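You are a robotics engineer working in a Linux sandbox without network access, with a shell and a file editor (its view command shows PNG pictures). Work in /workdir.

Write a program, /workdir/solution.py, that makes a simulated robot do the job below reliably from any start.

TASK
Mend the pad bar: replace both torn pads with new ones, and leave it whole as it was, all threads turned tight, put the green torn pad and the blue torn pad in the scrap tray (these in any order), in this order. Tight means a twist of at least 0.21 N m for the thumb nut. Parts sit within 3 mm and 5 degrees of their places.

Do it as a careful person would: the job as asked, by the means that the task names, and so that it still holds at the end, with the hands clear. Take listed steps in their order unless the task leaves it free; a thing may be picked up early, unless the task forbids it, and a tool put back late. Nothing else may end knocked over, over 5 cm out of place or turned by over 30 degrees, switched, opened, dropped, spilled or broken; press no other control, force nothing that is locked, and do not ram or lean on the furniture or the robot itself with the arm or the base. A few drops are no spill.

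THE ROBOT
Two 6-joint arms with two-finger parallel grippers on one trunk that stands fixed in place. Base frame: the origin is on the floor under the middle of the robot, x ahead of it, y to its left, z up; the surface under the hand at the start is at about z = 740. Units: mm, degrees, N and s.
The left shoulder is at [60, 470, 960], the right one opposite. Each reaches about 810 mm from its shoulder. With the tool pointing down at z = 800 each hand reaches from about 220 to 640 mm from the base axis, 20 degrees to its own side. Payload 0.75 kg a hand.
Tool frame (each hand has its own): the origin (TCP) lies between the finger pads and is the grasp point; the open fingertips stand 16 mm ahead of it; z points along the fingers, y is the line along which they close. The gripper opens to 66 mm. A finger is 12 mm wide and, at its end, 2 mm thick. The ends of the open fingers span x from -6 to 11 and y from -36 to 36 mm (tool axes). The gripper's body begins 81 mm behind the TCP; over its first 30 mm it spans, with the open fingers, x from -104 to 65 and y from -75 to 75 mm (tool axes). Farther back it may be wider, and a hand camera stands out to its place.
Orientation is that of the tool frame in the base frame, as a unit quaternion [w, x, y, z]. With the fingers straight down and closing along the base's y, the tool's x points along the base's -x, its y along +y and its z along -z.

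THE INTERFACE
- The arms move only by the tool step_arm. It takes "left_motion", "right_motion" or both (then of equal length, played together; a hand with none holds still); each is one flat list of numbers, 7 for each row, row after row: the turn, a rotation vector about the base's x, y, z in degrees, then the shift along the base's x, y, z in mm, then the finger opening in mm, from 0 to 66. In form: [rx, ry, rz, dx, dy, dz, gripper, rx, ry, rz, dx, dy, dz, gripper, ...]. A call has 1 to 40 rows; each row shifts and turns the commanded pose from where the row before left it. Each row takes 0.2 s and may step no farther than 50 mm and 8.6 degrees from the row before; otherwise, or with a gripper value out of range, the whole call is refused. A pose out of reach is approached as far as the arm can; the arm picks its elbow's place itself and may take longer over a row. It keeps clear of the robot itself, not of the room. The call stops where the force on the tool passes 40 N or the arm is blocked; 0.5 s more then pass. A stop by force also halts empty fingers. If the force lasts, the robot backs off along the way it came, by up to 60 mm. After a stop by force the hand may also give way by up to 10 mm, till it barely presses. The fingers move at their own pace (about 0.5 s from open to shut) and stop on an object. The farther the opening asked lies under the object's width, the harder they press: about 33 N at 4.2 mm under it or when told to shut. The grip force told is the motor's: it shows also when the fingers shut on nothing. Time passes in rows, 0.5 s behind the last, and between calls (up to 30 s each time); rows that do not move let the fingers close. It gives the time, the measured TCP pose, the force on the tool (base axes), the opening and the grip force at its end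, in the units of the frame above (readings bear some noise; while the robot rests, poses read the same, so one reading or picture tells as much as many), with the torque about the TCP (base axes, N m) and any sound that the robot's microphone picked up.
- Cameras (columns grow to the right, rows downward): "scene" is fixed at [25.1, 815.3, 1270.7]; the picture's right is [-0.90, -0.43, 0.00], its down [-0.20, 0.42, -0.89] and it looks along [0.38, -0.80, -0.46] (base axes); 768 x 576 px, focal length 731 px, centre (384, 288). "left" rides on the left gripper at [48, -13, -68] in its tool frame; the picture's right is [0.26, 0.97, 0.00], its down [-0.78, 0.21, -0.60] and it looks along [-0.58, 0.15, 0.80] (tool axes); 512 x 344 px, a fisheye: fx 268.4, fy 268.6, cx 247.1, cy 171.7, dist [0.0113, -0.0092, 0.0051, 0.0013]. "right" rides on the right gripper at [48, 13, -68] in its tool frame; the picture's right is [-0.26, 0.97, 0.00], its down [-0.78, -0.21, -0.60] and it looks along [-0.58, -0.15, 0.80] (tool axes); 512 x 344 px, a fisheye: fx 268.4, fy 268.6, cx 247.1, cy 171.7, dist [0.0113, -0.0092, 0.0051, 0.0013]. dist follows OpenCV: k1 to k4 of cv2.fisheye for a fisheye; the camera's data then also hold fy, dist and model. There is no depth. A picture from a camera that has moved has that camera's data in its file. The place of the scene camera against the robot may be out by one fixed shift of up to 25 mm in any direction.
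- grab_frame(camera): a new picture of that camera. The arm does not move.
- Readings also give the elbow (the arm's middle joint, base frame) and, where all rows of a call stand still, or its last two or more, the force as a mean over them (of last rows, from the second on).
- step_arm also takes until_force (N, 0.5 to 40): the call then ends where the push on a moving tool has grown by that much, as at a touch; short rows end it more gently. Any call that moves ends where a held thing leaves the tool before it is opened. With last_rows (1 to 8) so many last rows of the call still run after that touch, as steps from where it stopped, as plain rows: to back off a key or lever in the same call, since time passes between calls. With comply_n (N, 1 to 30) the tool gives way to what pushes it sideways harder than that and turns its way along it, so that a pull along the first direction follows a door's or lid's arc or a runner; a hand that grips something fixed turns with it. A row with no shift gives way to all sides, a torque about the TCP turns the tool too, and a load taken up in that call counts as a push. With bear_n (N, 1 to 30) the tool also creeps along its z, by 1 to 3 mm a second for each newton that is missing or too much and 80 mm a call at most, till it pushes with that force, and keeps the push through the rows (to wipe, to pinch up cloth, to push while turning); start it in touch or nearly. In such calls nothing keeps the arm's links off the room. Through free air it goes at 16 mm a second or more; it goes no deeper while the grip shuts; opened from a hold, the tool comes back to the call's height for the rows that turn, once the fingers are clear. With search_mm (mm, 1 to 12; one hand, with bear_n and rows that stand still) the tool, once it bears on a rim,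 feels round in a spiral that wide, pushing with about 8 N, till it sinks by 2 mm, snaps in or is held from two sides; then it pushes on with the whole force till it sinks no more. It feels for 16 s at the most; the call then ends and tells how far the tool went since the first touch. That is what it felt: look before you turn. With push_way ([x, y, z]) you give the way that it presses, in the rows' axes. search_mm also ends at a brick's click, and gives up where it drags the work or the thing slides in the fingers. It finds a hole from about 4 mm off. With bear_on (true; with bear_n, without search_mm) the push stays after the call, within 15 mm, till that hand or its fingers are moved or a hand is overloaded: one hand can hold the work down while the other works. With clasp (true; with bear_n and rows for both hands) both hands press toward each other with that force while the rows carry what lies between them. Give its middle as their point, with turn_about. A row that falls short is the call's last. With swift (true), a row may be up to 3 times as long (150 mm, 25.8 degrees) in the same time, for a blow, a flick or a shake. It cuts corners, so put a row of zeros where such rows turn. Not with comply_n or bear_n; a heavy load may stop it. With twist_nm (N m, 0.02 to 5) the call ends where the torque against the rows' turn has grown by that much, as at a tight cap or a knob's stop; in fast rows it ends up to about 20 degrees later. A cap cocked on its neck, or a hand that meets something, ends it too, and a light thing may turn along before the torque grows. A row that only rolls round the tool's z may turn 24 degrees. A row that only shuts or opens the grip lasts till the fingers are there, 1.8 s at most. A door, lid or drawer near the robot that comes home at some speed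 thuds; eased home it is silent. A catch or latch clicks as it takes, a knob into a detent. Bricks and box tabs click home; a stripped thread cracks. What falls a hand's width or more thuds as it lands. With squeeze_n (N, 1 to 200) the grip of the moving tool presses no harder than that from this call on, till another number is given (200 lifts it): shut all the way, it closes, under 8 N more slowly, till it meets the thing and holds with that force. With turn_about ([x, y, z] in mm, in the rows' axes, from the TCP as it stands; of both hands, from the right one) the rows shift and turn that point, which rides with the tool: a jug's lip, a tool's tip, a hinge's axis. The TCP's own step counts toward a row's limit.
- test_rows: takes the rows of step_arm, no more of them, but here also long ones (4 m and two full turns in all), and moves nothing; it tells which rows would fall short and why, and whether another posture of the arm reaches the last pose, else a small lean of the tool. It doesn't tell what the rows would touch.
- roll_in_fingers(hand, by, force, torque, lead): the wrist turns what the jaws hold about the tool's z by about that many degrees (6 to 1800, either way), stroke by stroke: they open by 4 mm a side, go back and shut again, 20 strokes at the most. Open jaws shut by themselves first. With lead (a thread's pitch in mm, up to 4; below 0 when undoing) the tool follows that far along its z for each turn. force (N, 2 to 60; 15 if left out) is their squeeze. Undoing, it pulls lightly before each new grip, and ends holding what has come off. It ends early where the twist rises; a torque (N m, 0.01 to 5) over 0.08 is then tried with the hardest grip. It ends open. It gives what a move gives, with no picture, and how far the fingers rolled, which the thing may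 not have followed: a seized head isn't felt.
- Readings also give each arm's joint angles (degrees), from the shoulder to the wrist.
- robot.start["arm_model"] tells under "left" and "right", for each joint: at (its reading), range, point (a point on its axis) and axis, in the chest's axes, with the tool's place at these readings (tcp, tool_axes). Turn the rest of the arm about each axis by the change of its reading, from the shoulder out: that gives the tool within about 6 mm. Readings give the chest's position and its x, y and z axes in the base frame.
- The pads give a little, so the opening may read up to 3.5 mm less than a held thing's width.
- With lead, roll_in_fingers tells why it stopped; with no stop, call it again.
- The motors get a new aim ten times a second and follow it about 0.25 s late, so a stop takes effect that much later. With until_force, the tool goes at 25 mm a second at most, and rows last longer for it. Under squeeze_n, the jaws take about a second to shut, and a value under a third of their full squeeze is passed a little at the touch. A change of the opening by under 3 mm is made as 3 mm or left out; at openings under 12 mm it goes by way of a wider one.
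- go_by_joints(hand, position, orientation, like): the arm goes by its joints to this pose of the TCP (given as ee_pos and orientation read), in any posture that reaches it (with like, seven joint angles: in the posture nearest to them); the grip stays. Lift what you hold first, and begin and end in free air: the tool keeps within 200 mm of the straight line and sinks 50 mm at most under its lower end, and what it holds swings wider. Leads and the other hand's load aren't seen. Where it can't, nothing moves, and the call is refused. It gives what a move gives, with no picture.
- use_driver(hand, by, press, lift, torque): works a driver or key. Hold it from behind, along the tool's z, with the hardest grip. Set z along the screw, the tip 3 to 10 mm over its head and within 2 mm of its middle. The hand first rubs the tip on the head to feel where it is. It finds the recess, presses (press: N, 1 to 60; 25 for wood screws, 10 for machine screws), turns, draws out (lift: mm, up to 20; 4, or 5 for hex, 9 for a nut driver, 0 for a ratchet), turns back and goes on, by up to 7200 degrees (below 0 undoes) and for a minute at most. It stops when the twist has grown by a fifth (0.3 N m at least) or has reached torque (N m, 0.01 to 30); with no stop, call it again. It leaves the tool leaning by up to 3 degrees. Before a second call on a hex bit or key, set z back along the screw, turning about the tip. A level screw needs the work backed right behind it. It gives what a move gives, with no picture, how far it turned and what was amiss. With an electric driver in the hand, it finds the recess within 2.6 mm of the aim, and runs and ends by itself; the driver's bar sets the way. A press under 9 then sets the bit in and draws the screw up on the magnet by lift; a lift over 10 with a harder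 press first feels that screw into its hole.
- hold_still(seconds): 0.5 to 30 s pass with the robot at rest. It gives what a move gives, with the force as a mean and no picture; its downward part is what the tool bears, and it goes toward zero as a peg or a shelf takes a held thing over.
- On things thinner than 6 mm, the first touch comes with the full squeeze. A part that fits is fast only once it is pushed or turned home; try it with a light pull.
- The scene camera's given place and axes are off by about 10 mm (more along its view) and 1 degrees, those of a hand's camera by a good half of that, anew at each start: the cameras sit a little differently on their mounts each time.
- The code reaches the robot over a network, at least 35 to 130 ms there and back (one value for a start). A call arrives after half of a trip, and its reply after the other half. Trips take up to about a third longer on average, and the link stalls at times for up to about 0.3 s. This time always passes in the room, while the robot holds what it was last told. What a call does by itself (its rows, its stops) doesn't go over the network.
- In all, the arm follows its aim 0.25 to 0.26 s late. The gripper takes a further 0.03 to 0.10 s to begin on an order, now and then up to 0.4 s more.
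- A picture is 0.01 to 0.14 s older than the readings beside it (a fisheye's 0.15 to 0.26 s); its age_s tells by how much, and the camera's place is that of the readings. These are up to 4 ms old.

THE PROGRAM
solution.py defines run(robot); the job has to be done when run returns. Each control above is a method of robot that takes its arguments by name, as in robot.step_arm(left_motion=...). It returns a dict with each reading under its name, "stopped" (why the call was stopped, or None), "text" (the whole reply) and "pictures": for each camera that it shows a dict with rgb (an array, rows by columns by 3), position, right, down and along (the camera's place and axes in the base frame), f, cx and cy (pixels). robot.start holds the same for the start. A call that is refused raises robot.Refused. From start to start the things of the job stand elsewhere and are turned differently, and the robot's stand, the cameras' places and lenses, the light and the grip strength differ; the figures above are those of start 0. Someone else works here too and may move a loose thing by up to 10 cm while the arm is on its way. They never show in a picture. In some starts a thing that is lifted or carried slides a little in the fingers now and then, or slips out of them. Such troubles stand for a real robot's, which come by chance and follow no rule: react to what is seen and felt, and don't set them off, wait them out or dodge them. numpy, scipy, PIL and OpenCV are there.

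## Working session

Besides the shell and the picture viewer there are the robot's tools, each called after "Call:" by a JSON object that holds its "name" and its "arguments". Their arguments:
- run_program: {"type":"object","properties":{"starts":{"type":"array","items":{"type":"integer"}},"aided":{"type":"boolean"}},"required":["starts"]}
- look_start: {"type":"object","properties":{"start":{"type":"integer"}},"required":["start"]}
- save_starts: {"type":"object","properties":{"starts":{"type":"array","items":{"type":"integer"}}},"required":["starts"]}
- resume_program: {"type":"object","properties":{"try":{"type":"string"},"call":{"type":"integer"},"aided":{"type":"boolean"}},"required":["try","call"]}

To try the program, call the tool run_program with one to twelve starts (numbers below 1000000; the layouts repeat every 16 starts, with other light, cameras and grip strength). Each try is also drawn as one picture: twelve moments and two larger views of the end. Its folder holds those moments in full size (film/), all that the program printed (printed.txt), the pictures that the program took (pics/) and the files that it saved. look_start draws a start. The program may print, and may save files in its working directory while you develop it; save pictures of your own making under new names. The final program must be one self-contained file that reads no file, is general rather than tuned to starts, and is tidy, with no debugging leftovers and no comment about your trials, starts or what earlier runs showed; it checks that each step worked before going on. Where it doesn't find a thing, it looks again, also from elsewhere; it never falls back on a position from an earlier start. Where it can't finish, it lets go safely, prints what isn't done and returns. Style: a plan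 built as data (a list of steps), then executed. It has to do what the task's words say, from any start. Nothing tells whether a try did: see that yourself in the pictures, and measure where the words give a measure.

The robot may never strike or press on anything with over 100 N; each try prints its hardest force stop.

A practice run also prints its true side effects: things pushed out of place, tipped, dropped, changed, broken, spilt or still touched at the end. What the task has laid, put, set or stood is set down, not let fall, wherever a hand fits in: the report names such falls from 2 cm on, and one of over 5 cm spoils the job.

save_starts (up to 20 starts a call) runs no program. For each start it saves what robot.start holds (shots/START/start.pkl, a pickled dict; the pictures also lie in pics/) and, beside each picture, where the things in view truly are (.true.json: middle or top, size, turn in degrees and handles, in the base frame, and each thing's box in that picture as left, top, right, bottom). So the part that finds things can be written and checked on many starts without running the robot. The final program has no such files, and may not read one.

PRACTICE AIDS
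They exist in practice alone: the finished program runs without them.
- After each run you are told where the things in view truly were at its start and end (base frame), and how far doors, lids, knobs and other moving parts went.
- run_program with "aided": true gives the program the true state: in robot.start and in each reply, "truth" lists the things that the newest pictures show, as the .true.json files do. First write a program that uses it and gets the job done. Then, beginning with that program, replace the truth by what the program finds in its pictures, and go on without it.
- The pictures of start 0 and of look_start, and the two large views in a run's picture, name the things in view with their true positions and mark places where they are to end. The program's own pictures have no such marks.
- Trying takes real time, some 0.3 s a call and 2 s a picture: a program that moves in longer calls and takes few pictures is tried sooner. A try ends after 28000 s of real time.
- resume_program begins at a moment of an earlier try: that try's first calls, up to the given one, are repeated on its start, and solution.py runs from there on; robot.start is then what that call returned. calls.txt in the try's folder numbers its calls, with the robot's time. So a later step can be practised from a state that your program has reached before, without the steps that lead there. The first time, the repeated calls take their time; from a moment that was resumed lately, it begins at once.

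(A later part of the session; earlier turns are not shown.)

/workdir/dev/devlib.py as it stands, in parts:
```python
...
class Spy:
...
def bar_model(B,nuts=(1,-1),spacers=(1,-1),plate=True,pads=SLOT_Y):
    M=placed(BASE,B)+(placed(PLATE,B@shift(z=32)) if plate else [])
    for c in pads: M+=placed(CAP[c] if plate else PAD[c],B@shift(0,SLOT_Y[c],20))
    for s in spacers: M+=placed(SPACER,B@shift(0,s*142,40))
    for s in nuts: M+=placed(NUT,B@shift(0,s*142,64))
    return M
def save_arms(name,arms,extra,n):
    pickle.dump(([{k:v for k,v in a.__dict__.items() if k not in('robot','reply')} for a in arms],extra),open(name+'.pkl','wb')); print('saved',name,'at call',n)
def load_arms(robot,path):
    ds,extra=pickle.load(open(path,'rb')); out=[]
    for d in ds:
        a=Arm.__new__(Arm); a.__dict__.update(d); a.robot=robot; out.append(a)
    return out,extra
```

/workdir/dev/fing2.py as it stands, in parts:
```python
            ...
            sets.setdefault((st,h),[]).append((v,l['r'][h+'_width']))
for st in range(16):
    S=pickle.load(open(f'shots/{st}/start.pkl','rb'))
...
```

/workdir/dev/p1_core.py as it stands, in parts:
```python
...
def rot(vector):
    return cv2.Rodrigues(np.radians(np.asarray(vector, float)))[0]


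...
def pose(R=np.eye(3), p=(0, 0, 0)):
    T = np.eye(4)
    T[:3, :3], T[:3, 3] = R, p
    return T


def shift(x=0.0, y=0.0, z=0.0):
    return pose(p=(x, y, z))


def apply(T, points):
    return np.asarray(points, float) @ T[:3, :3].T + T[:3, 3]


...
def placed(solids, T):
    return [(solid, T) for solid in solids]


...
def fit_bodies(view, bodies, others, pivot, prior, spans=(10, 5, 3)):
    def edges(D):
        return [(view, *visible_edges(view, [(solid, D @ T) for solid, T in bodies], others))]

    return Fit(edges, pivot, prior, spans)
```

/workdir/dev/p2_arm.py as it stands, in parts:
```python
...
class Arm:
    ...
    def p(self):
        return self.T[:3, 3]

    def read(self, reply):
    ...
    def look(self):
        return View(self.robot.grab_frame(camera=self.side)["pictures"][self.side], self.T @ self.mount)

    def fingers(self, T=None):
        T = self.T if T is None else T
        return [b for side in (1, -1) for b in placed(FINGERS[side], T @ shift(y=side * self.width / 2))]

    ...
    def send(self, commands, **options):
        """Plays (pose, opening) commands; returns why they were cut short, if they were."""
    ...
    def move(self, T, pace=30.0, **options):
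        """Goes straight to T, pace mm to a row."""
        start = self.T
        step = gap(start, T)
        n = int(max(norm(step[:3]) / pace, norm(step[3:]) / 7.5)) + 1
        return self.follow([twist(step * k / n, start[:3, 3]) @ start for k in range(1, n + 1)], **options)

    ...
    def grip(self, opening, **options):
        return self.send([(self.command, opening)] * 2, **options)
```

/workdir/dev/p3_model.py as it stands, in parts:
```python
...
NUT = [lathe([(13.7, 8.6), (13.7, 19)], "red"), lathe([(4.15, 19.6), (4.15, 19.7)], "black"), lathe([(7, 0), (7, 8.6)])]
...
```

```bash
cd /workdir; cat dev/p2_arm.py dev/p3_model.py dev/devlib.py dev/exp2.py; ls runs/007_start12 runs/007_start12/pics
```

```text
# ---------------------------------------------------------------- the arms

JOINTS = [0, 1, 3, 4, 5, 6]
STICK = np.array([.22, .66, .5, .2, .1, .3])      # how far friction lets each joint trail its command
SAG = np.array([0, .158, .072, 0, .043, 0]) * 2.5  # further trail per (mm of lift per degree)
OPEN = 66.0
TIP = 16.0                                        # fingertips ahead of the TCP
# Three straight edges of the finger on the +y side, measured from its inner face.
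FINGER_EDGES = np.array([[(-1.04, -.08, 16), (8.77, -.08, 16)], [(-23.2, 6.11, -45), (-1.04, -.08, 16)],
                         [(8.77, 1.92, 16), (16.98, 19.88, -25)]])
FINGER_HULLS = [
    [(9.2, -.3, 16.5), (-1.6, -.3, 16.5), (9.2, 2.5, 16.5), (-1.6, 2.5, 16.5), (-34, 8, -75), (18.5, 23, -30),
     (12, 8, -75), (-20, 40, -75)],
    [(x, y, z) for x, z in ((21, -33), (10, -30), (25, -45), (15, -75), (0, -75)) for y in (13, 45)]]
FINGERS = {side: [Solid(np.array(h) * (1, side, 1)) for h in FINGER_HULLS] for side in (1, -1)}


class Arm:
    """One arm: its kinematics, what the camera has taught about its errors, and moves that allow for friction.

    Poses passed in and out are true poses of the fingers, not those that the motors read.
    """

    def __init__(self, robot, side):
        self.robot, self.side = robot, side
        start = robot.start
        model, chest = start["arm_model"][side], np.round(start["chest position"], -1)
        self.q0 = np.array(model["at"])[JOINTS]
        self.limits = np.array(model["range"])[JOINTS]
        self.points = np.array(model["point"])[JOINTS] + chest
        self.axes = np.array(model["axis"])[JOINTS]
        self.axes /= norm(self.axes, axis=1, keepdims=True)
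        self.home = pose(Rotation.from_matrix(np.array(model["tool_axes"]).T).as_matrix(), model["tcp"] + chest)
        self.shoulder = self.points[1]
        # Errors: six joint zeros, the fingers' frame on the wrist (6), droop with reach (2), the stand (2).
        self.errors = np.zeros(16)
        self.doubt = np.diag(np.array([2, 1.2, 1.5, 2.5, 2.5, 2, .8, .6, 1.2, .3, .3, .5, .15, .2, 1, 1]) ** 2)
        self.read(start)
        self.q_seen = self.q
        self.mount = inv(self.forward(self.q)) @ View(start["pictures"][side]).T
        self.command = pose(DOWN, self.forward(self.q)[:3, 3] + (1, 0, 8))
        self.bias, self.way = np.zeros(6), np.zeros(6)
        self.opening = OPEN

    # ---- kinematics

    def forward(self, q, jacobian=False):
        T, axes, points = np.eye(4), [], []
        for axis, point, turn in zip(self.axes, self.points, q - self.q0):
            axes.append(T[:3, :3] @ axis)
            points.append(apply(T, point))
            R = rot(axis * turn)
            T = T @ pose(R, point - R @ point)
        T = T @ self.home
        if not jacobian:
            return T
        return T, np.vstack([np.radians(np.cross(axes, T[:3, 3] - points)).T, np.transpose(axes)])

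    def true_pose(self, q, errors=None):
        e = self.errors if errors is None else errors
        reach = norm(self.forward(q)[:2, 3] - self.shoulder[:2]) / 100 - 4.5
        q = q + e[:6] + np.r_[0, e[12:14] * reach, 0, 0, 0]
        return shift(*e[14:]) @ self.forward(q) @ pose(rot(e[9:12]), e[6:9])

    def solve(self, T, q=None, model=None):
        """Joint readings that put the fingers at T, or None."""
        q = np.array(self.q if q is None else q)
        scale = np.array([1, 1, 1, 3, 3, 3])
        for _ in range(40):
            miss = gap((model or self.true_pose)(q), T) * scale
            if abs(miss).max() < .01:
                return q
            J = self.forward(q, True)[1] * scale[:, None]
            step = np.linalg.solve(J.T @ J + 1e-3 * np.eye(6), J.T @ miss)
            q = np.clip(q + step * min(1, 20 / abs(step).max()), self.limits[:, 0] + 1, self.limits[:, 1] - 1)
        return None

    @property
    def T(self):
        return self.true_pose(self.q)

    @property
    def p(self):
        return self.T[:3, 3]

    def read(self, reply):
        self.reply = reply
        q = np.array(reply[self.side + "_joint angles"])[JOINTS]
        T, J = self.forward(q, True)
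        J = J[:3] / .04
        self.q = q + np.linalg.solve(J.T @ J + np.eye(6) / .03 ** 2, J.T @ (reply[self.side + "_ee_pos"] - T[:3, 3]) / .04)
        self.width = reply[self.side + "_width"]
        self.force = np.array(reply[self.side + "_force"])
        self.moment = np.array(reply[self.side + "_moment"])

    # ---- camera and calibration

    def look(self):
        return View(self.robot.grab_frame(camera=self.side)["pictures"][self.side], self.T @ self.mount)

    def fingers(self, T=None):
        T = self.T if T is None else T
        return [b for side in (1, -1) for b in placed(FINGERS[side], T @ shift(y=side * self.width / 2))]

    def calibrate_camera(self):
        """Finds how the camera sits against the fingers, from their edges at several openings."""
        shots = []
        for opening in (20, 42, OPEN):
            self.grip(opening)
            view = self.look()
            view.T = self.mount
            shots.append((view, self.width))
        t = np.linspace(.12, .9, 12)[:, None]

        def edges(D):
            for view, width in shots:
                for side in (1, -1):
                    for a, b in (FINGER_EDGES + (0, width / 2, 0)) * (1, side, 1):
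                        points = apply(D, a + (b - a) * t)
                        u = view.pixel(points)
                        along = side * (view.pixel(points + 1e-3 * (b - a)) - u)
                        n = along[:, ::-1] * (1, -1) / norm(along, axis=1, keepdims=True)
                        yield view, points, n, np.full(len(t), COLOUR["black"]), np.full(len(t), COLOUR["table"])

        fit = Fit(edges, self.mount[:3, 3], [6, 6, 6, .5, .5, .5], (40, 30, 20, 10, 5, 3, 3))
        if fit.share > .45:
            self.mount = inv(fit.D) @ self.mount
        return fit.share > .45

    def sensitivity(self):
        """How the true pose changes with each of the errors."""
        T = self.T
        return np.column_stack([gap(T, self.true_pose(self.q, self.errors + e)) * 100 for e in np.eye(16) * .01])

    def localise(self, view, fixed, others, spans=(10, 5, 3)):
        """Refines the arm's errors from a picture of bodies whose places are known."""
        travel = min(abs(self.q - self.q_seen).max(), 60) / 60
        self.doubt = self.doubt + np.diag(np.r_[[.04, .04, .06, .08, .08, .08], [.15] * 3, [0] * 7] ** 2) * travel
        self.q_seen = self.q
        H = self.sensitivity()
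        spread = H @ self.doubt @ H.T
        loose = 4 * spread + np.diag(np.array([1.5, 1.5, 1.5, .6, .6, .6]) ** 2)
        fit = fit_bodies(view, fixed, others, self.p, loose, spans)
        if fit.found < 40 or fit.share < .4:
            return None
        noise = inv(fit.info * .3 + inv(loose) * .01) + np.diag(np.array([.15, .15, .2, .08, .08, .08]) ** 2)
        seen = -np.linalg.solve(fit.info + inv(loose) * .01, (fit.info + inv(loose)) @ fit.x)
        gain = self.doubt @ H.T @ inv(spread + noise)
        self.errors = self.errors + gain @ seen
        self.doubt = self.doubt - gain @ H @ self.doubt
        view.T = self.T @ self.mount
        return fit

    # ---- motion

    def trail(self, q, way):
        """How far the command has to lead the joints at q when they move in the given ways."""
        return self.bias + SAG * self.forward(q, True)[1][2] / 2.5 + STICK * way

    def send(self, commands, **options):
        """Plays (pose, opening) commands; returns why they were cut short, if they were."""
        rows, last = [], self.command
        for T, opening in commands:
            step = gap(last, T)
            spin = abs(step[3:] @ last[:3, 2]) > .9999 * norm(step[3:]) and norm(step[:3]) < .01
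            n = int(max(norm(step[:3]) / 45, norm(step[3:]) / (23.5 if spin else 8.4))) + 1
            rows += [[*step[3:] / n, *step[:3] / n, float(np.clip(opening, 0, OPEN))]] * n
            last, self.opening = T, opening
        for i in range(0, len(rows), 40):
            motion = [float(v) for row in rows[i:i + 40] for v in row]
            self.read(self.robot.step_arm(**{self.side + "_motion": motion}, **options))
            if self.reply["stopped"]:
                self.way[:] = 0
                self.command = self.forward(self.q + self.trail(self.q, self.way))
                return self.reply["stopped"]
        self.command = last
        return None

    def follow(self, poses, opening=None, free=True, **options):
        """Goes through the poses, one to a row. In free air it learns from where it comes to rest."""
        opening = self.opening if opening is None else opening
        q, way, commands = self.q, self.way.copy(), []
        lead = self.solve(self.command, q, self.forward)
        lead = self.trail(q, way) if lead is None else lead - q
        turned, moved = q.copy(), np.zeros(6, bool)
        for T in poses:
            q = self.solve(T, q)
            if q is None:
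                raise Trouble(f"the {self.side} arm cannot reach {T[:3, 3].round()}")
            moving = abs(q - turned) > .04
            way[moving], turned[moving] = np.sign(q - turned)[moving], q[moving]
            moved |= moving
            commands.append((self.forward(q + np.where(moved, self.trail(q, way), lead)), opening))
        self.way = way
        stopped = self.send(commands, **options)
        if free and not stopped:
            self.bias += np.clip(q - self.q, -1, 1) * moved * .8
        return stopped

    def move(self, T, pace=30.0, **options):
        """Goes straight to T, pace mm to a row."""
        start = self.T
        step = gap(start, T)
        n = int(max(norm(step[:3]) / pace, norm(step[3:]) / 7.5)) + 1
        return self.follow([twist(step * k / n, start[:3, 3]) @ start for k in range(1, n + 1)], **options)

    def settle(self, T, within=.6, tries=6, **options):
        for _ in range(tries):
            miss = gap(self.T, T)
            if norm(miss[:3]) < within and norm(miss[3:]) < within * .7:
                return True
            self.move(T, **options)
        return False

    def grip(self, opening, **options):
        return self.send([(self.command, opening)] * 2, **options)


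# ---------------------------------------------------------------- the things (origins under their middles)

TABLE_Z = 740.0
STUD_Y, SLOT_Y = 142.0, {"green": 96.0, "red": 32.0, "white": -32.0, "blue": -96.0}
DOME = [(20.1, 12), (19.2, 19), (17.9, 25), (16.2, 30.9), (14.0, 36), (11.5, 40.3), (8.5, 43.4), (5.1, 45.35), (.1, 46)]

BASE = [box((-47.1, 32), (-160.6, 160.6), (19.9, 20), "metal"), box((-47.1, 32), (-160.6, 160.6), (0, 19.8), "table", False)]
BASE += [box((-44, -33.1), (y - 20, y + 20), (20.1, 20.2), c) for c, y in SLOT_Y.items() if c != "white"]
BASE += [box((-11.4, 11.4), (s * 160.6, s * 181), (3.1, 3.2), "metal") for s in (1, -1)]
BASE += [box((-28, 28), (-124, 124), (20, 26))]
PLATE = [box((-26.9, 26.9), (-158, 158), (0, 8), "black")]
SPACER = [lathe([(9, 0), (9, 24)])]
NUT = [lathe([(13.7, 8.6), (13.7, 19)], "red"), lathe([(4.15, 19.6), (4.15, 19.7)], "black"), lathe([(7, 0), (7, 8.6)])]
NUT += [lathe([(4.93, 8.6), (4.93, 19)], "red", 10.9 * rot(Z * a)[:2, 0], 12) for a in range(30, 390, 60)]
PAD = {c: [box((-24, 24), (-24, 24), (0, 12), "wood"), lathe(DOME, c)] for c in SLOT_Y}
CAP = {c: [box((-24, 24), (-24, 24), (0, 12)), lathe([(19.05, 20)] + DOME[2:], c)] for c in SLOT_Y}


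import pickle, time
np.set_printoptions(precision=2, suppress=True, linewidth=200)
def draw(view, bodies, others=(), k=2):
    im = cv2.resize(np.ascontiguousarray(view.rgb[..., ::-1]), None, fx=k, fy=k, interpolation=cv2.INTER_CUBIC)
    if bodies:
        for u in view.pixel(visible_edges(view, list(bodies), list(others), 3)[0]):
            cv2.circle(im, tuple(np.rint((u + .5) * k - .5).astype(int)), 1, (255, 0, 255), -1)
    return im
class Spy:
    def __init__(s, robot, n=0): s.r = robot; s.n = n; s.start = robot.start; s.Refused = robot.Refused; s.last = None
    def __getattr__(s, name):
        def call(**k):
            s.n += 1; r = getattr(s.r, name)(**k); s.last = r
            return r
        return call
def brief(r,side='left'):
    return ' | '.join(l for l in r['text'].split('\n') if not l.startswith(('right_' if side=='left' else 'left_','chest')) and 'elbow' not in l and 'orient' not in l and 'joint' not in l)
def bar_model(B,nuts=(1,-1),spacers=(1,-1),plate=True,pads=SLOT_Y):
    M=placed(BASE,B)+(placed(PLATE,B@shift(z=32)) if plate else [])
    for c in pads: M+=placed(CAP[c] if plate else PAD[c],B@shift(0,SLOT_Y[c],20))
    for s in spacers: M+=placed(SPACER,B@shift(0,s*142,40))
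    for s in nuts: M+=placed(NUT,B@shift(0,s*142,64))
    return M
def save_arms(name,arms,extra,n):
    pickle.dump(([{k:v for k,v in a.__dict__.items() if k not in('robot','reply')} for a in arms],extra),open(name+'.pkl','wb')); print('saved',name,'at call',n)
def load_arms(robot,path):
    ds,extra=pickle.load(open(path,'rb')); out=[]
    for d in ds:
        a=Arm.__new__(Arm); a.__dict__.update(d); a.robot=robot; out.append(a)
    return out,extra
def run(robot):
    robot=Spy(robot); S=robot.start
    bar=np.array([t for t in S['truth'] if t['name']=='clamp plate'][0]['centre']); B=shift(bar[0],bar[1],740)
    M=bar_model(B)
    L,R=Arm(robot,'left'),Arm(robot,'right')
    R.move(pose(DOWN,(280,-430,1000)))
    a=L
    a.move(pose(rot(Y*15)@DOWN,(270,430,900))); a.calibrate_camera()
    for p,yaw,sp in (((-50,0,220),0,(30,30,20,10,5,3)),((-40,90,140),-30,(15,10,5,3)),((-30,-40,140),30,(10,5,3)),((0,142,130),-90,(10,5,3)),((0,142,130),0,(10,5,3)),((0,142,110),-30,(10,5,3))):
        T=pose(rot(Z*yaw)@DOWN,apply(B,p)); a.move(T); a.read(robot.hold_still(seconds=.5))
        f=a.localise(a.look(),M,a.fingers(),sp); print(f.x,f.found,f.share)
    a.settle(T,opening=45,within=.8)
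    T=pose(rot(Z*-30)@DOWN,apply(B,(0,142,85))); a.move(T,pace=6); print(gap(T,a.T),a.settle(T,within=.8))
    f=a.localise(a.look(),M,a.fingers()); print(f.x,f.found,f.share)
    save_arms('s1',[L,R],B,robot.n)
    a.grip(0); print(a.width,gap(T,a.T)); v=a.look()
    for i in range(3):
        r=robot.roll_in_fingers(hand='left',by=-720,lead=-1.0,force=25); a.read(r); print(brief(r)); print(gap(T,a.T)); a.look()
runs/007_start12:
calls.txt
film
film.png
pics
printed.txt
s1.pkl
solution.py

runs/007_start12/pics:
000_left.json
000_left.png
000_right.json
000_right.png
000_scene.json
000_scene.png
005_left.json
005_left.png
007_left.json
007_left.png
009_left.json
009_left.png
013_left.json
013_left.png
016_left.json
016_left.png
020_left.json
020_left.png
024_left.json
024_left.png
028_left.json
028_left.png
031_left.json
031_left.png
039_left.json
039_left.png
041_left.json
041_left.png
044_left.json
044_left.png
047_left.json
047_left.png
050_left.json
050_left.png
```

```bash
cd /workdir; cat runs/007_start12/printed.txt; cat runs/007_start12/calls.txt | tail -25; python3 -c "
import cv2,numpy as np
ims=[cv2.imread(f'runs/007_start12/pics/{n}_left.png') for n in ('039','041','044','047')]
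cv2.imwrite('/tmp/m.png',cv2.resize(np.vstack([np.hstack(ims[:2]),np.hstack(ims[2:])]),None,fx=1.5,fy=1.5))"
```

```text
[-4.51  2.52 -0.27 -2.21  4.63  2.37] 371 0.8648018648018648
[ 2.49  0.69 -0.01 -0.45 -0.03 -0.14] 298 0.861271676300578
[ 0.73 -0.17  1.74 -0.34 -0.07 -0.07] 289 0.7983425414364641
[ 1.31  0.65 -0.96 -0.81  0.57 -0.18] 465 0.8454545454545455
[ 0.68 -1.07 -0.21 -0.04  0.06 -0.02] 190 0.7450980392156863
[ 0.29 -0.   -0.18 -0.34  0.18 -0.19] 244 0.8
[-1.11  0.81 -1.2   0.07 -0.16 -0.25] True
[-0.05  0.33  0.32 -0.3  -0.01 -0.11] 241 0.7927631578947368
saved s1 at call 33
29.7 [-0.36  0.11  0.2   0.16 -0.12 -0.14]
t: 105.2 | left_ee_pos: [385.6, 344.6, 814.0] | left_force: [-0.7, 1.4, 0.9] | left_mean force: [-0.39, 1.08, 0.61] | left_moment: [-0.05, -0.01, -0.06] | left_width: 66.1 | left_finger_force: 0.0 | fingers rolled: -242.0 | strokes: 4
[   0.46    1.28  -11.21    1.03   -1.43 -175.15]
t: 176.2 | left_ee_pos: [389.7, 345.7, 814.1] | left_force: [1.2, 0.1, 0.8] | left_mean force: [1.49, -0.24, 0.54] | left_moment: [0.11, 0.1, -0.12] | left_width: 65.8 | left_finger_force: 0.0 | fingers rolled: -3.0 | strokes: 3
[   3.85    2.9   -11.68   -0.78   -3.95 -169.42]
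t: 242.4 | left_ee_pos: [391.4, 346.9, 808.7] | left_force: [3.6, 0.1, -3.4] | left_mean force: [3.93, -0.32, -3.57] | left_moment: [-0.01, 0.08, 0.0] | left_width: 65.8 | left_finger_force: 0.1 | fingers rolled: -3.0 | strokes: 3
[   4.27    4.92  -18.08   -4.75   -7.58 -162.89]
17 20.9 s grab_frame
18 24.9 s step_arm
19 26.0 s hold_still
20 26.1 s grab_frame
21 29.6 s step_arm
22 30.6 s hold_still
23 30.7 s grab_frame
24 32.5 s step_arm
25 33.6 s hold_still
26 33.7 s grab_frame
27 35.2 s step_arm
28 36.9 s step_arm
29 37.7 s step_arm
30 38.5 s step_arm
31 39.3 s step_arm
32 40.1 s step_arm
33 40.2 s grab_frame
34 41.5 s step_arm
35 41.7 s grab_frame
36 105.2 s roll_in_fingers
37 105.3 s grab_frame
38 176.2 s roll_in_fingers
39 176.3 s grab_frame
40 242.4 s roll_in_fingers
41 242.5 s grab_frame
```

View /tmp/m.png

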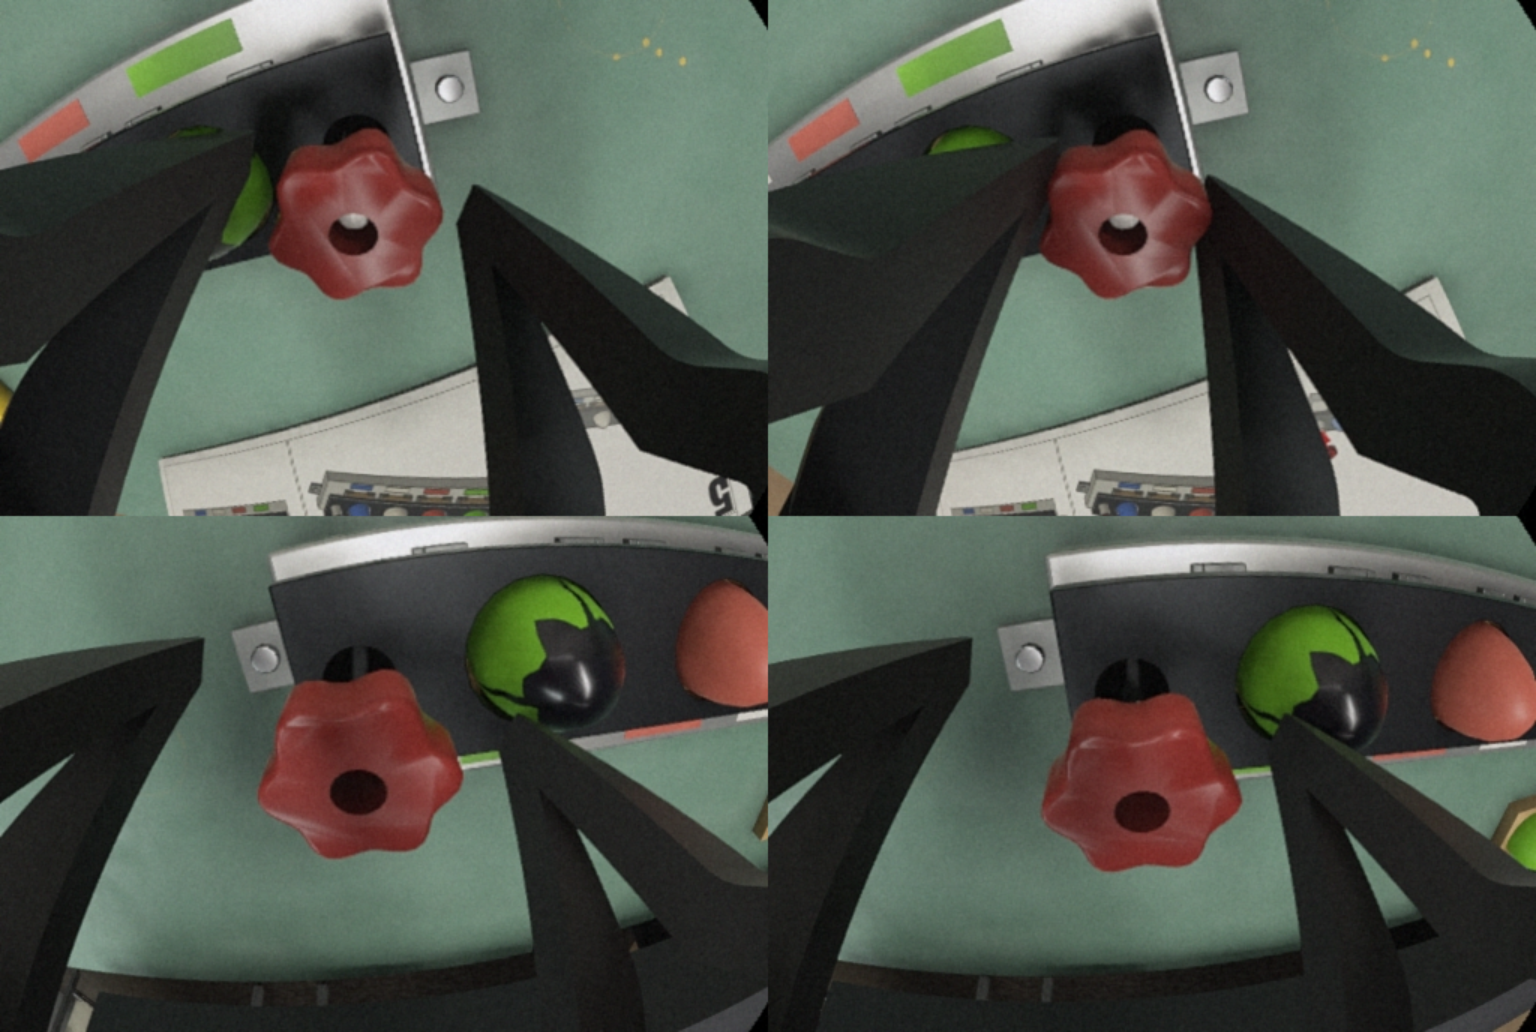

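View /workdir/start0/pics/000_scene.png

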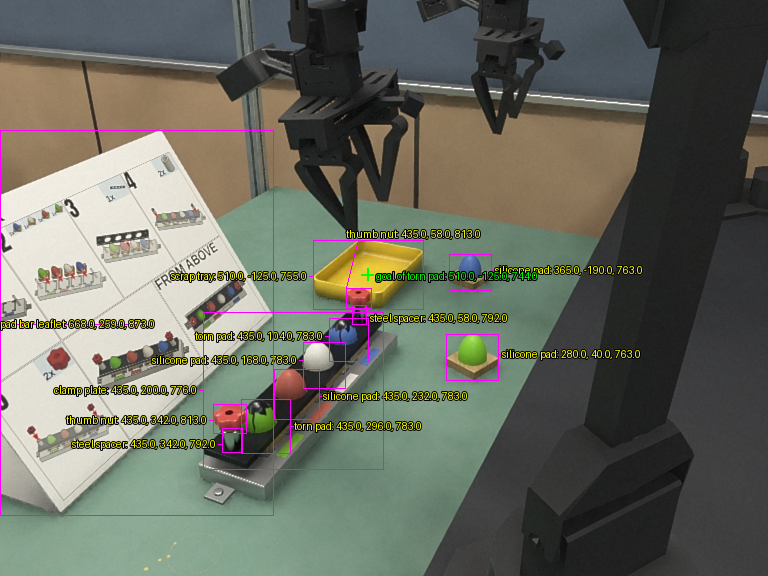

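```bash
cd /workdir; cat > dev/exp4.py <<'EOF'
def run(robot):
    robot=Spy(robot,33)
    (L,R),B=load_arms(robot,'/workdir/runs/007_start12/s1.pkl')
    a=L; print(a.q,a.limits.T,a.errors)
    M=bar_model(B,nuts=(-1,))
    T0=a.T
    def roll(deg,opening,dz=0,**k):
        C=shift(z=dz)@a.command@pose(rot(Z*deg)); return a.send([(C,opening)],**k)
    # nut lobes along +-y at the start; yaw -30 gives flats
    a.grip(38)
    back=60*np.floor((a.limits[5,1]-5-a.q[5])/60)
    roll(back,38); print('q',a.q)
    total=0
    for i in range(22):
        a.grip(0); w=a.width; z0=a.p.copy(); q0=a.q[5]
        n=240
        s=roll(-n,0,0); total+=n
        z1=a.p.copy(); m=a.moment.copy(); w1=a.width; dq=a.q[5]-q0
        C=a.command
        s2=a.send([(shift(z=4)@C,0),(shift(z=8)@C,0)]); z2=a.p.copy(); f=a.force.copy()
        print(i,total,s,s2,'w',w,w1,'dq %.1f'%dq,z0-T0[:3,3],z1-T0[:3,3],z2-T0[:3,3],'m',m,'f',f,'t',a.reply['t'],a.reply['text'].count('sound'))
        if z2[2]-z1[2]>3:
            print('free?'); a.look(); 
            s2=a.send([(shift(z=16)@C,0)]); print(a.p-T0[:3,3],a.force); 
            if a.p[2]-z2[2]>4: break
        a.send([(shift(z=n/360)@C,0),(shift(z=n/360)@C,38),(shift(z=n/360)@C,38)])
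        roll(n,38)
        if i%3==2:
            v=a.look(); f=fit_bodies(v,placed(NUT,B@shift(0,142,64+total/360)@pose(rot(Z*total))),M+a.fingers(),apply(B,(0,142,75)),[.3,.3,4,.2,.2,15],(15,10,5,3)); print('  nut',f.x,f.share)
    save_arms('s2',[L,R],B,robot.n)
    a.move(shift(z=30)@a.T); a.look(); robot.grab_frame(camera='scene')
EOF
cat > dev/mk.sh <<'EOF'
#!/bin/bash
cd /workdir; cat dev/p1_core.py dev/p2_arm.py dev/p3_model.py dev/devlib.py dev/$1 > solution.py
EOF
chmod +x dev/mk.sh; dev/mk.sh exp4.py; cat runs/007_start12/calls.txt | head -3
```

```text
1 3.6 s step_arm
2 5.6 s step_arm
3 7.0 s step_arm
```

Call:
{"name": "resume_program", "arguments": {"try": "007_start12", "call": 33, "aided": true}}

```text
start 12: the program ran to its end; ended at 206 s after 122 calls; force stops 0; side effects: none; picture: runs/008_start12/film.png
truly, at the start (base frame, mm): silicone pad middle [255.0, 72.0, 763.0], turned -86.0 degrees; silicone pad middle [385.0, 232.0, 783.0], turned -90.0 degrees; silicone pad middle [385.0, 168.0, 783.0], turned -90.0 degrees; silicone pad middle [354.0, -103.0, 763.0], turned -65.0 degrees; clamp plate middle [385.0, 200.0, 776.0], turned -90.0 degrees; steel spacer middle [385.0, 342.0, 792.0], turned -90.0 degrees; steel spacer middle [385.0, 58.0, 792.0], turned -90.0 degrees; thumb nut middle [385.0, 342.0, 813.0], turned -90.0 degrees; thumb nut middle [385.0, 58.0, 813.0], turned -90.0 degrees; torn pad middle [385.0, 296.0, 783.0], turned -90.0 degrees; torn pad middle [385.0, 104.0, 783.0], turned -90.0 degrees; scrap tray top [460.0, -125.0, 744.0], turned -90.0 degrees; pad bar leaflet middle [654.0, 307.0, 873.0], turned -74.0 degrees; scrap tray middle [460.0, -125.0, 755.0], turned -90.0 degrees
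truly, at the end (base frame, mm): silicone pad middle [255.0, 72.0, 763.0], turned -86.0 degrees; silicone pad middle [385.0, 232.0, 783.0], turned -90.0 degrees; silicone pad middle [385.0, 168.0, 783.0], turned -90.0 degrees; silicone pad middle [354.0, -103.0, 763.0], turned -65.0 degrees; clamp plate middle [385.0, 200.0, 776.0], turned -90.0 degrees; steel spacer middle [385.0, 342.0, 792.0], turned -90.0 degrees; steel spacer middle [385.0, 58.0, 792.0], turned -90.0 degrees; thumb nut middle [385.0, 342.0, 813.0], turned -164.0 degrees; thumb nut middle [385.0, 58.0, 813.0], turned -90.0 degrees; torn pad middle [385.0, 296.0, 783.0], turned -90.0 degrees; torn pad middle [385.0, 104.0, 783.0], turned -90.0 degrees; scrap tray top [460.0, -125.0, 744.0], turned -90.0 degrees; pad bar leaflet middle [654.0, 307.0, 873.0], turned -74.0 degrees; scrap tray middle [460.0, -125.0, 755.0], turned -90.0 degrees
5.37 16.  ] [12.28  6.85 15.65] m [-0.06  0.09  0.15] f [ 0.  -0.1 -4.6] t 98.7 0
8 2160 None None w 0.0 0.0 dq -117.9 [18.09  3.68 16.5 ] [15.73  6.46 16.17] [12.95  7.69 18.02] m [0.09 0.07 0.07] f [-0.6  0.7 -5.6] t 106.0 0
  nut [  0.12   0.21  -6.02  -0.01   0.01 -12.48] 0.7213114754098361
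9 2400 None None w 0.0 0.0 dq -118.3 [17.81  2.01 17.88] [16.41  5.52 16.88] [12.48  7.09 18.27] m [0.06 0.13 0.09] f [-1.3  1.5 -6. ] t 113.4 0
10 2640 None None w 0.0 0.0 dq -118.7 [17.62  1.6  18.27] [15.26  5.8  17.22] [12.77  6.58 17.95] m [ 0.05 -0.12  0.06] f [-2.3  0.6 -4.4] t 120.7 0
11 2880 None None w 0.0 0.0 dq -118.4 [18.35  2.83 18.1 ] [16.53  6.11 17.79] [12.42  7.57 18.76] m [-0.09 -0.11  0.16] f [-0.1 -0.6 -5.7] t 127.8 0
  nut [  0.02  -0.25  -7.65   0.02   0.01 -12.82] 0.676923076923077
12 3120 None None w 0.0 0.0 dq -118.1 [18.42  2.54 19.31] [16.55  5.27 19.28] [13.02  6.87 19.03] m [-0.04  0.14  0.14] f [-1.1  0.3 -6.3] t 135.3 0
13 3360 None None w 0.0 0.0 dq -118.2 [17.42  2.48 19.28] [16.75  5.71 19.27] [13.38  6.68 19.6 ] m [0.1  0.14 0.03] f [ 1.2 -0.1 -5.6] t 142.5 0
14 3600 None None w 0.0 0.0 dq -118.5 [17.08  2.63 20.45] [16.59  5.83 20.16] [13.06  6.99 21.01] m [-0.08 -0.07  0.15] f [-0.7  0.1 -5.7] t 149.7 0
  nut [  0.     0.13 -10.11  -0.01  -0.01 -12.69] 0.765625
15 3840 None None w 0.0 0.0 dq -119.2 [18.05  2.32 21.45] [16.09  5.6  21.12] [12.92  6.89 22.63] m [-0.01 -0.11  0.05] f [ 0.3  0.8 -5.4] t 157.2 0
16 4080 None None w 0.0 0.0 dq -118.3 [17.98  2.36 23.31] [17.78  5.02 22.97] [14.32  6.4  22.79] m [0.   0.15 0.11] f [ 1.1 -1.  -4.6] t 164.6 0
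17 4320 None None w 0.0 0.0 dq -118.5 [18.9   2.23 23.2 ] [17.11  5.39 22.95] [14.64  6.77 24.23] m [0.01 0.09 0.13] f [ 2.9 -0.8 -4.1] t 171.9 0
  nut [ -0.08   0.01 -11.73   0.    -0.01 -13.04] 0.6716417910447762
18 4560 None None w 0.0 0.0 dq -118.2 [16.99  2.21 24.19] [16.95  5.8  23.46] [13.91  6.84 24.3 ] m [-0.06 -0.05  0.19] f [-1.2  1.3 -5.4] t 179.4 0
19 4800 None None w 0.0 0.0 dq -118.0 [17.96  1.56 23.64] [15.67  6.05 23.33] [13.75  6.72 25.23] m [-0.06  0.01  0.18] f [-0.5  1.  -5.6] t 186.9 0
20 5040 None None w 0.0 0.0 dq -118.6 [17.54  3.07 24.34] [16.05  5.89 24.3 ] [13.8   6.96 25.72] m [ 0.04 -0.06  0.06] f [ 0.3  0.9 -5.6] t 194.1 0
  nut [-0.26 -0.01 -4.66  0.   -0.04  2.1 ] 0.1774193548387097
21 5280 None None w 0.0 0.0 dq -118.1 [17.4   2.62 24.45] [15.38  6.49 24.12] [12.65  7.6  25.32] m [-0.08 -0.1   0.16] f [ 0.4 -1.1 -5.4] t 201.8 0
saved s2 at call 152
```

```bash
cd /workdir; head -16 runs/008_start12/printed.txt; cat runs/008_start12/calls.txt | sed -n 30,45p
```

```text
[ 19.    15.44 118.71   5.1   47.39 -10.7 ] [[-175. -104.    2. -175. -105. -175.]
 [ 175.   70.  178.  175.  126.  175.]] [ 2.35 -0.21  0.68 -5.55 -2.03  1.92 -0.45 -0.4  -0.84  0.    0.21 -0.11  0.18 -0.1  -0.99 -0.74]
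q [  18.71   14.91  119.11    5.1    47.01 -175.  ]
0 240 None None w 29.0 29.0 dq 0.1 [-0.82  0.44  1.69] [-0.78  0.43  1.69] [-1.1   0.39  1.84] m [-0.45  0.07  0.11] f [ 10.3  -4.7 -17.9] t 46.7 0
1 480 None None w 29.0 13.6 dq -117.6 [-0.46 -0.15  4.56] [14.6  -3.66  8.58] [14.51 -3.59  8.75] m [0.47 0.09 0.34] f [ 20.4  -9.  -27.6] t 53.7 0
2 720 stopped in row 6 (left hand): the held thing left the tool; the commanded pose is now the measured one None w 29.7 0.0 dq -117.5 [-0.14 -0.09  5.43] [16.8   4.12 11.72] [15.94  6.18 14.68] m [ 0.09 -0.03 -0.11] f [ 1.1  0.6 -5.4] t 62.0 0
  nut [ 0.38  0.13 -1.94 -0.    0.01  4.86] 0.9285714285714286
3 960 None None w 0.0 0.0 dq -118.0 [16.7   3.96 13.07] [15.9   6.43 13.22] [14.12  7.58 15.08] m [-0.1  -0.15  0.17] f [ 0.4  0.5 -5.9] t 69.4 0
4 1200 None None w 0.0 0.0 dq -118.1 [17.84  3.93 13.66] [16.33  5.6  13.6 ] [14.92  6.52 15.11] m [0.05 0.19 0.08] f [ 2.  -0.3 -5.5] t 76.7 0
5 1440 None None w 0.0 0.0 dq -118.0 [14.56  5.2  13.24] [15.55  5.28 14.93] [11.62  6.83 14.84] m [-0.03  0.02  0.09] f [-1.7  0.8 -5.9] t 84.1 0
  nut [ 0.32  0.14 -3.97 -0.01  0.02 -7.77] 0.7142857142857143
6 1680 None None w 0.0 0.0 dq -118.8 [15.15  4.58 14.23] [16.26  6.26 14.88] [12.33  7.5  16.43] m [0.05 0.11 0.07] f [-1.8  0.5 -5.5] t 91.5 0
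7 1920 None None w 0.0 0.0 dq -117.6 [16.9   3.06 16.42] [15.83  5.37 16.  ] [12.28  6.85 15.65] m [-0.06  0.09  0.15] f [ 0.  -0.1 -4.6] t 98.7 0
8 2160 None None w 0.0 0.0 dq -117.9 [18.09  3.68 16.5 ] [15.73  6.46 16.17] [12.95  7.69 18.02] m [0.09 0.07 0.07] f [-0.6  0.7 -5.6] t 106.0 0
  nut [  0.12   0.21  -6.02  -0.01   0.01 -12.48] 0.7213114754098361
9 2400 None None w 0.0 0.0 dq -118.3 [17.81  2.01 17.88] [16.41  5.52 16.88] [12.48  7.09 18.27] m [0.06 0.13 0.09] f [-1.3  1.5 -6. ] t 113.4 0
30 38.5 s step_arm
31 39.3 s step_arm
32 40.1 s step_arm
33 40.2 s grab_frame
34 41.4 s step_arm
35 43.6 s step_arm
36 44.9 s step_arm
37 45.7 s step_arm
38 46.7 s step_arm
39 47.9 s step_arm
40 49.7 s step_arm
41 50.9 s step_arm
42 52.7 s step_arm
43 53.7 s step_arm
44 55.7 s step_arm
45 57.5 s step_arm
```

```bash
cd /workdir; python3 - <<'EOF'
s=open('dev/exp4.py').read()
s=s.replace("""        C=shift(z=dz)@a.command@pose(rot(Z*deg)); return a.send([(C,opening)],**k)""","""        n=int(abs(deg)/23)+1
        return a.send([(a.command@pose(rot(Z*deg*k/n)),opening) for k in range(1,n+1)])""")
s=s.replace("back=60*np.floor((a.limits[5,1]-5-a.q[5])/60)","back=60*np.floor((a.q[5]-a.limits[5,0]-5)/60)")
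s=s.replace("n=240","n=300").replace("range(22)","range(16)").replace("i%3==2","i%2==1")
open('dev/exp4.py','w').write(s)
EOF
dev/mk.sh exp4.py
```

```text
(no output)
```

Call:
{"name": "resume_program", "arguments": {"try": "007_start12", "call": 33, "aided": true}}

```text
start 12: the program ran to its end; ended at 213 s after 93 calls; force stops 0; side effects: none; picture: runs/009_start12/film.png
truly, at the start (base frame, mm): silicone pad middle [255.0, 72.0, 763.0], turned -86.0 degrees; silicone pad middle [385.0, 232.0, 783.0], turned -90.0 degrees; silicone pad middle [385.0, 168.0, 783.0], turned -90.0 degrees; silicone pad middle [354.0, -103.0, 763.0], turned -65.0 degrees; clamp plate middle [385.0, 200.0, 776.0], turned -90.0 degrees; steel spacer middle [385.0, 342.0, 792.0], turned -90.0 degrees; steel spacer middle [385.0, 58.0, 792.0], turned -90.0 degrees; thumb nut middle [385.0, 342.0, 813.0], turned -90.0 degrees; thumb nut middle [385.0, 58.0, 813.0], turned -90.0 degrees; torn pad middle [385.0, 296.0, 783.0], turned -90.0 degrees; torn pad middle [385.0, 104.0, 783.0], turned -90.0 degrees; scrap tray top [460.0, -125.0, 744.0], turned -90.0 degrees; pad bar leaflet middle [654.0, 307.0, 873.0], turned -74.0 degrees; scrap tray middle [460.0, -125.0, 755.0], turned -90.0 degrees
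truly, at the end (base frame, mm): silicone pad middle [255.0, 72.0, 763.0], turned -86.0 degrees; silicone pad middle [385.0, 232.0, 783.0], turned -90.0 degrees; silicone pad middle [385.0, 168.0, 783.0], turned -90.0 degrees; silicone pad middle [354.0, -103.0, 763.0], turned -65.0 degrees; clamp plate middle [385.0, 200.0, 776.0], turned -90.0 degrees; steel spacer middle [385.0, 342.0, 792.0], turned -90.0 degrees; steel spacer middle [385.0, 58.0, 792.0], turned -90.0 degrees; thumb nut middle [385.0, 342.0, 821.0], turned -49.0 degrees; thumb nut middle [385.0, 58.0, 813.0], turned -90.0 degrees; torn pad middle [385.0, 296.0, 783.0], turned -90.0 degrees; torn pad middle [385.0, 104.0, 783.0], turned -90.0 degrees; scrap tray top [460.0, -125.0, 744.0], turned -90.0 degrees; pad bar leaflet middle [654.0, 307.0, 873.0], turned -74.0 degrees; scrap tray middle [460.0, -125.0, 755.0], turned -90.0 degrees
[0.4  0.14 5.06] m [ 0.17 -0.07 -0.13] f [ 10.6  -5.3 -18.1] t 70.2 0
3 1200 None None w 29.0 29.0 dq 299.5 [0.   0.62 5.41] [0.49 0.12 6.01] [0.29 0.12 6.2 ] m [ 0.16 -0.13 -0.11] f [  8.5  -6.3 -16.6] t 80.7 0
  nut [  0.05   0.64   0.69  -0.04   0.   -14.32] 0.6116504854368932
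4 1500 None None w 29.0 29.0 dq 299.3 [0.54 0.93 6.63] [1.09 0.04 7.31] [0.91 0.09 7.43] m [ 0.21 -0.17 -0.12] f [  6.9  -4.4 -16.4] t 91.3 0
5 1800 None None w 29.4 29.0 dq 299.0 [-0.22  0.69  7.49] [0.86 0.16 7.93] [0.55 0.22 8.03] m [ 0.13 -0.3  -0.14] f [  7.6  -4.7 -17.6] t 101.9 0
  nut [  0.08   0.39   0.7   -0.03  -0.   -13.86] 0.6701030927835051
6 2100 None None w 29.0 29.0 dq 298.9 [0.94 1.03 8.12] [ 1.34 -0.09  8.55] [ 0.96 -0.03  8.73] m [ 0.22 -0.27 -0.12] f [  9.3  -5.1 -17.7] t 112.4 0
7 2400 None None w 29.0 29.0 dq 299.2 [0.76 0.85 9.39] [0.75 0.25 9.96] [ 0.12  0.79 12.49] m [-0.06  0.07 -0.06] f [ 6.8 -4.8 -8.5] t 122.6 0
  nut [  0.01   0.3    0.76  -0.01  -0.   -16.82] 0.6224489795918368
8 2700 None None w 29.0 29.0 dq 298.6 [ 1.27  1.87 11.73] [ 1.65 -0.49 11.68] [ 1.22 -0.27 14.53] m [-0.06  0.06 -0.1 ] f [  5.5  -2.9 -11. ] t 133.3 0
9 3000 None None w 29.0 29.0 dq 298.6 [ 1.97  2.41 13.42] [ 2.04 -0.62 13.64] [ 1.42 -0.26 15.64] m [-0.07  0.04 -0.08] f [ 6.2 -4.3 -9.6] t 143.7 0
  nut [  0.17   0.53  -0.96  -0.05   0.01 -17.84] 0.7029702970297029
10 3300 None None w 29.0 29.0 dq 299.0 [ 1.37  1.79 13.48] [ 1.72 -0.72 13.67] [ 1.14 -0.28 15.97] m [-0.02  0.07 -0.08] f [  6.4  -4.2 -10.1] t 154.2 0
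11 3600 None None w 29.0 29.0 dq 298.8 [ 1.49  1.72 15.09] [ 1.46 -0.55 14.85] [ 1.03 -0.24 16.84] m [-0.04  0.03 -0.07] f [ 5.6 -4.4 -8.9] t 164.9 0
  nut [  0.1    0.36  -3.43  -0.03   0.01 -22.04] 0.4835164835164835
12 3900 None None w 29.0 29.0 dq 299.3 [ 1.56  1.82 15.  ] [ 1.29 -0.24 14.86] [ 0.93  0.17 16.79] m [-0.1  -0.14 -0.07] f [ 4.8 -3.7 -7.8] t 175.3 0
13 4200 None None w 29.0 29.0 dq 299.2 [ 1.69  1.72 16.55] [ 1.7  -0.41 16.65] [ 0.85 -0.11 18.46] m [ 0.11  0.06 -0.23] f [ 5.1 -3.7 -8.2] t 186.0 0
  nut [  0.15   0.39  -4.35  -0.04   0.01 -23.56] 0.6774193548387096
14 4500 None None w 29.0 29.0 dq 299.0 [ 1.09  1.59 16.74] [ 0.86  0.08 16.9 ] [ 0.09  0.45 18.79] m [-0.05  0.08 -0.09] f [ 4.6 -3.8 -8.4] t 196.4 0
15 4800 None None w 29.0 29.0 dq 298.4 [ 1.68  1.91 18.4 ] [ 1.88 -0.57 18.44] [ 0.15  0.29 20.46] m [ 0.17  0.04 -0.19] f [ 4.8 -3.3 -8.1] t 206.7 0
  nut [ -0.14   0.36  -5.88  -0.05  -0.04 -20.42] 0.6947368421052632
saved s2 at call 123
```

```bash
cd /workdir; head -8 runs/009_start12/printed.txt; ls runs/009_start12/pics | grep png; python3 -c "
import cv2,numpy as np,glob
fs=sorted(glob.glob('runs/009_start12/pics/*_left.png'))
ims=[cv2.imread(f) for f in (fs[-9],fs[-6],fs[-2],fs[-1])]
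cv2.imwrite('/tmp/m.png',cv2.resize(np.vstack([np.hstack(ims[:2]),np.hstack(ims[2:])]),None,fx=1.5,fy=1.5))"
```

```text
[ 19.    15.44 118.71   5.1   47.39 -10.7 ] [[-175. -104.    2. -175. -105. -175.]
 [ 175.   70.  178.  175.  126.  175.]] [ 2.35 -0.21  0.68 -5.55 -2.03  1.92 -0.45 -0.4  -0.84  0.    0.21 -0.11  0.18 -0.1  -0.99 -0.74]
q [  18.79   14.92  119.05    5.3    47.26 -129.7 ]
0 300 None None w 29.7 29.7 dq 299.1 [-0.28  0.22  2.07] [-0.05  0.36  2.69] [-0.35  0.32  2.86] m [ 0.29 -0.28 -0.2 ] f [  8.9  -4.7 -18.2] t 48.9 0
1 600 None None w 29.7 29.7 dq 298.7 [0.33 0.53 3.84] [0.58 0.1  4.14] [0.31 0.02 4.35] m [ 0.15 -0.27 -0.1 ] f [  5.9  -4.4 -19.3] t 59.1 0
  nut [ 0.19  0.32  0.32 -0.02  0.01 -4.73] 0.6363636363636364
2 900 None None w 29.7 29.4 dq 299.3 [0.01 0.5  4.33] [0.69 0.21 4.93] [0.4  0.14 5.06] m [ 0.17 -0.07 -0.13] f [ 10.6  -5.3 -18.1] t 70.2 0
3 1200 None None w 29.0 29.0 dq 299.5 [0.   0.62 5.41] [0.49 0.12 6.01] [0.29 0.12 6.2 ] m [ 0.16 -0.13 -0.11] f [  8.5  -6.3 -16.6] t 80.7 0
041_left.png
058_left.png
072_left.png
086_left.png
100_left.png
114_left.png
127_left.png
140_left.png
152_left.png
155_left.png
156_scene.png
```

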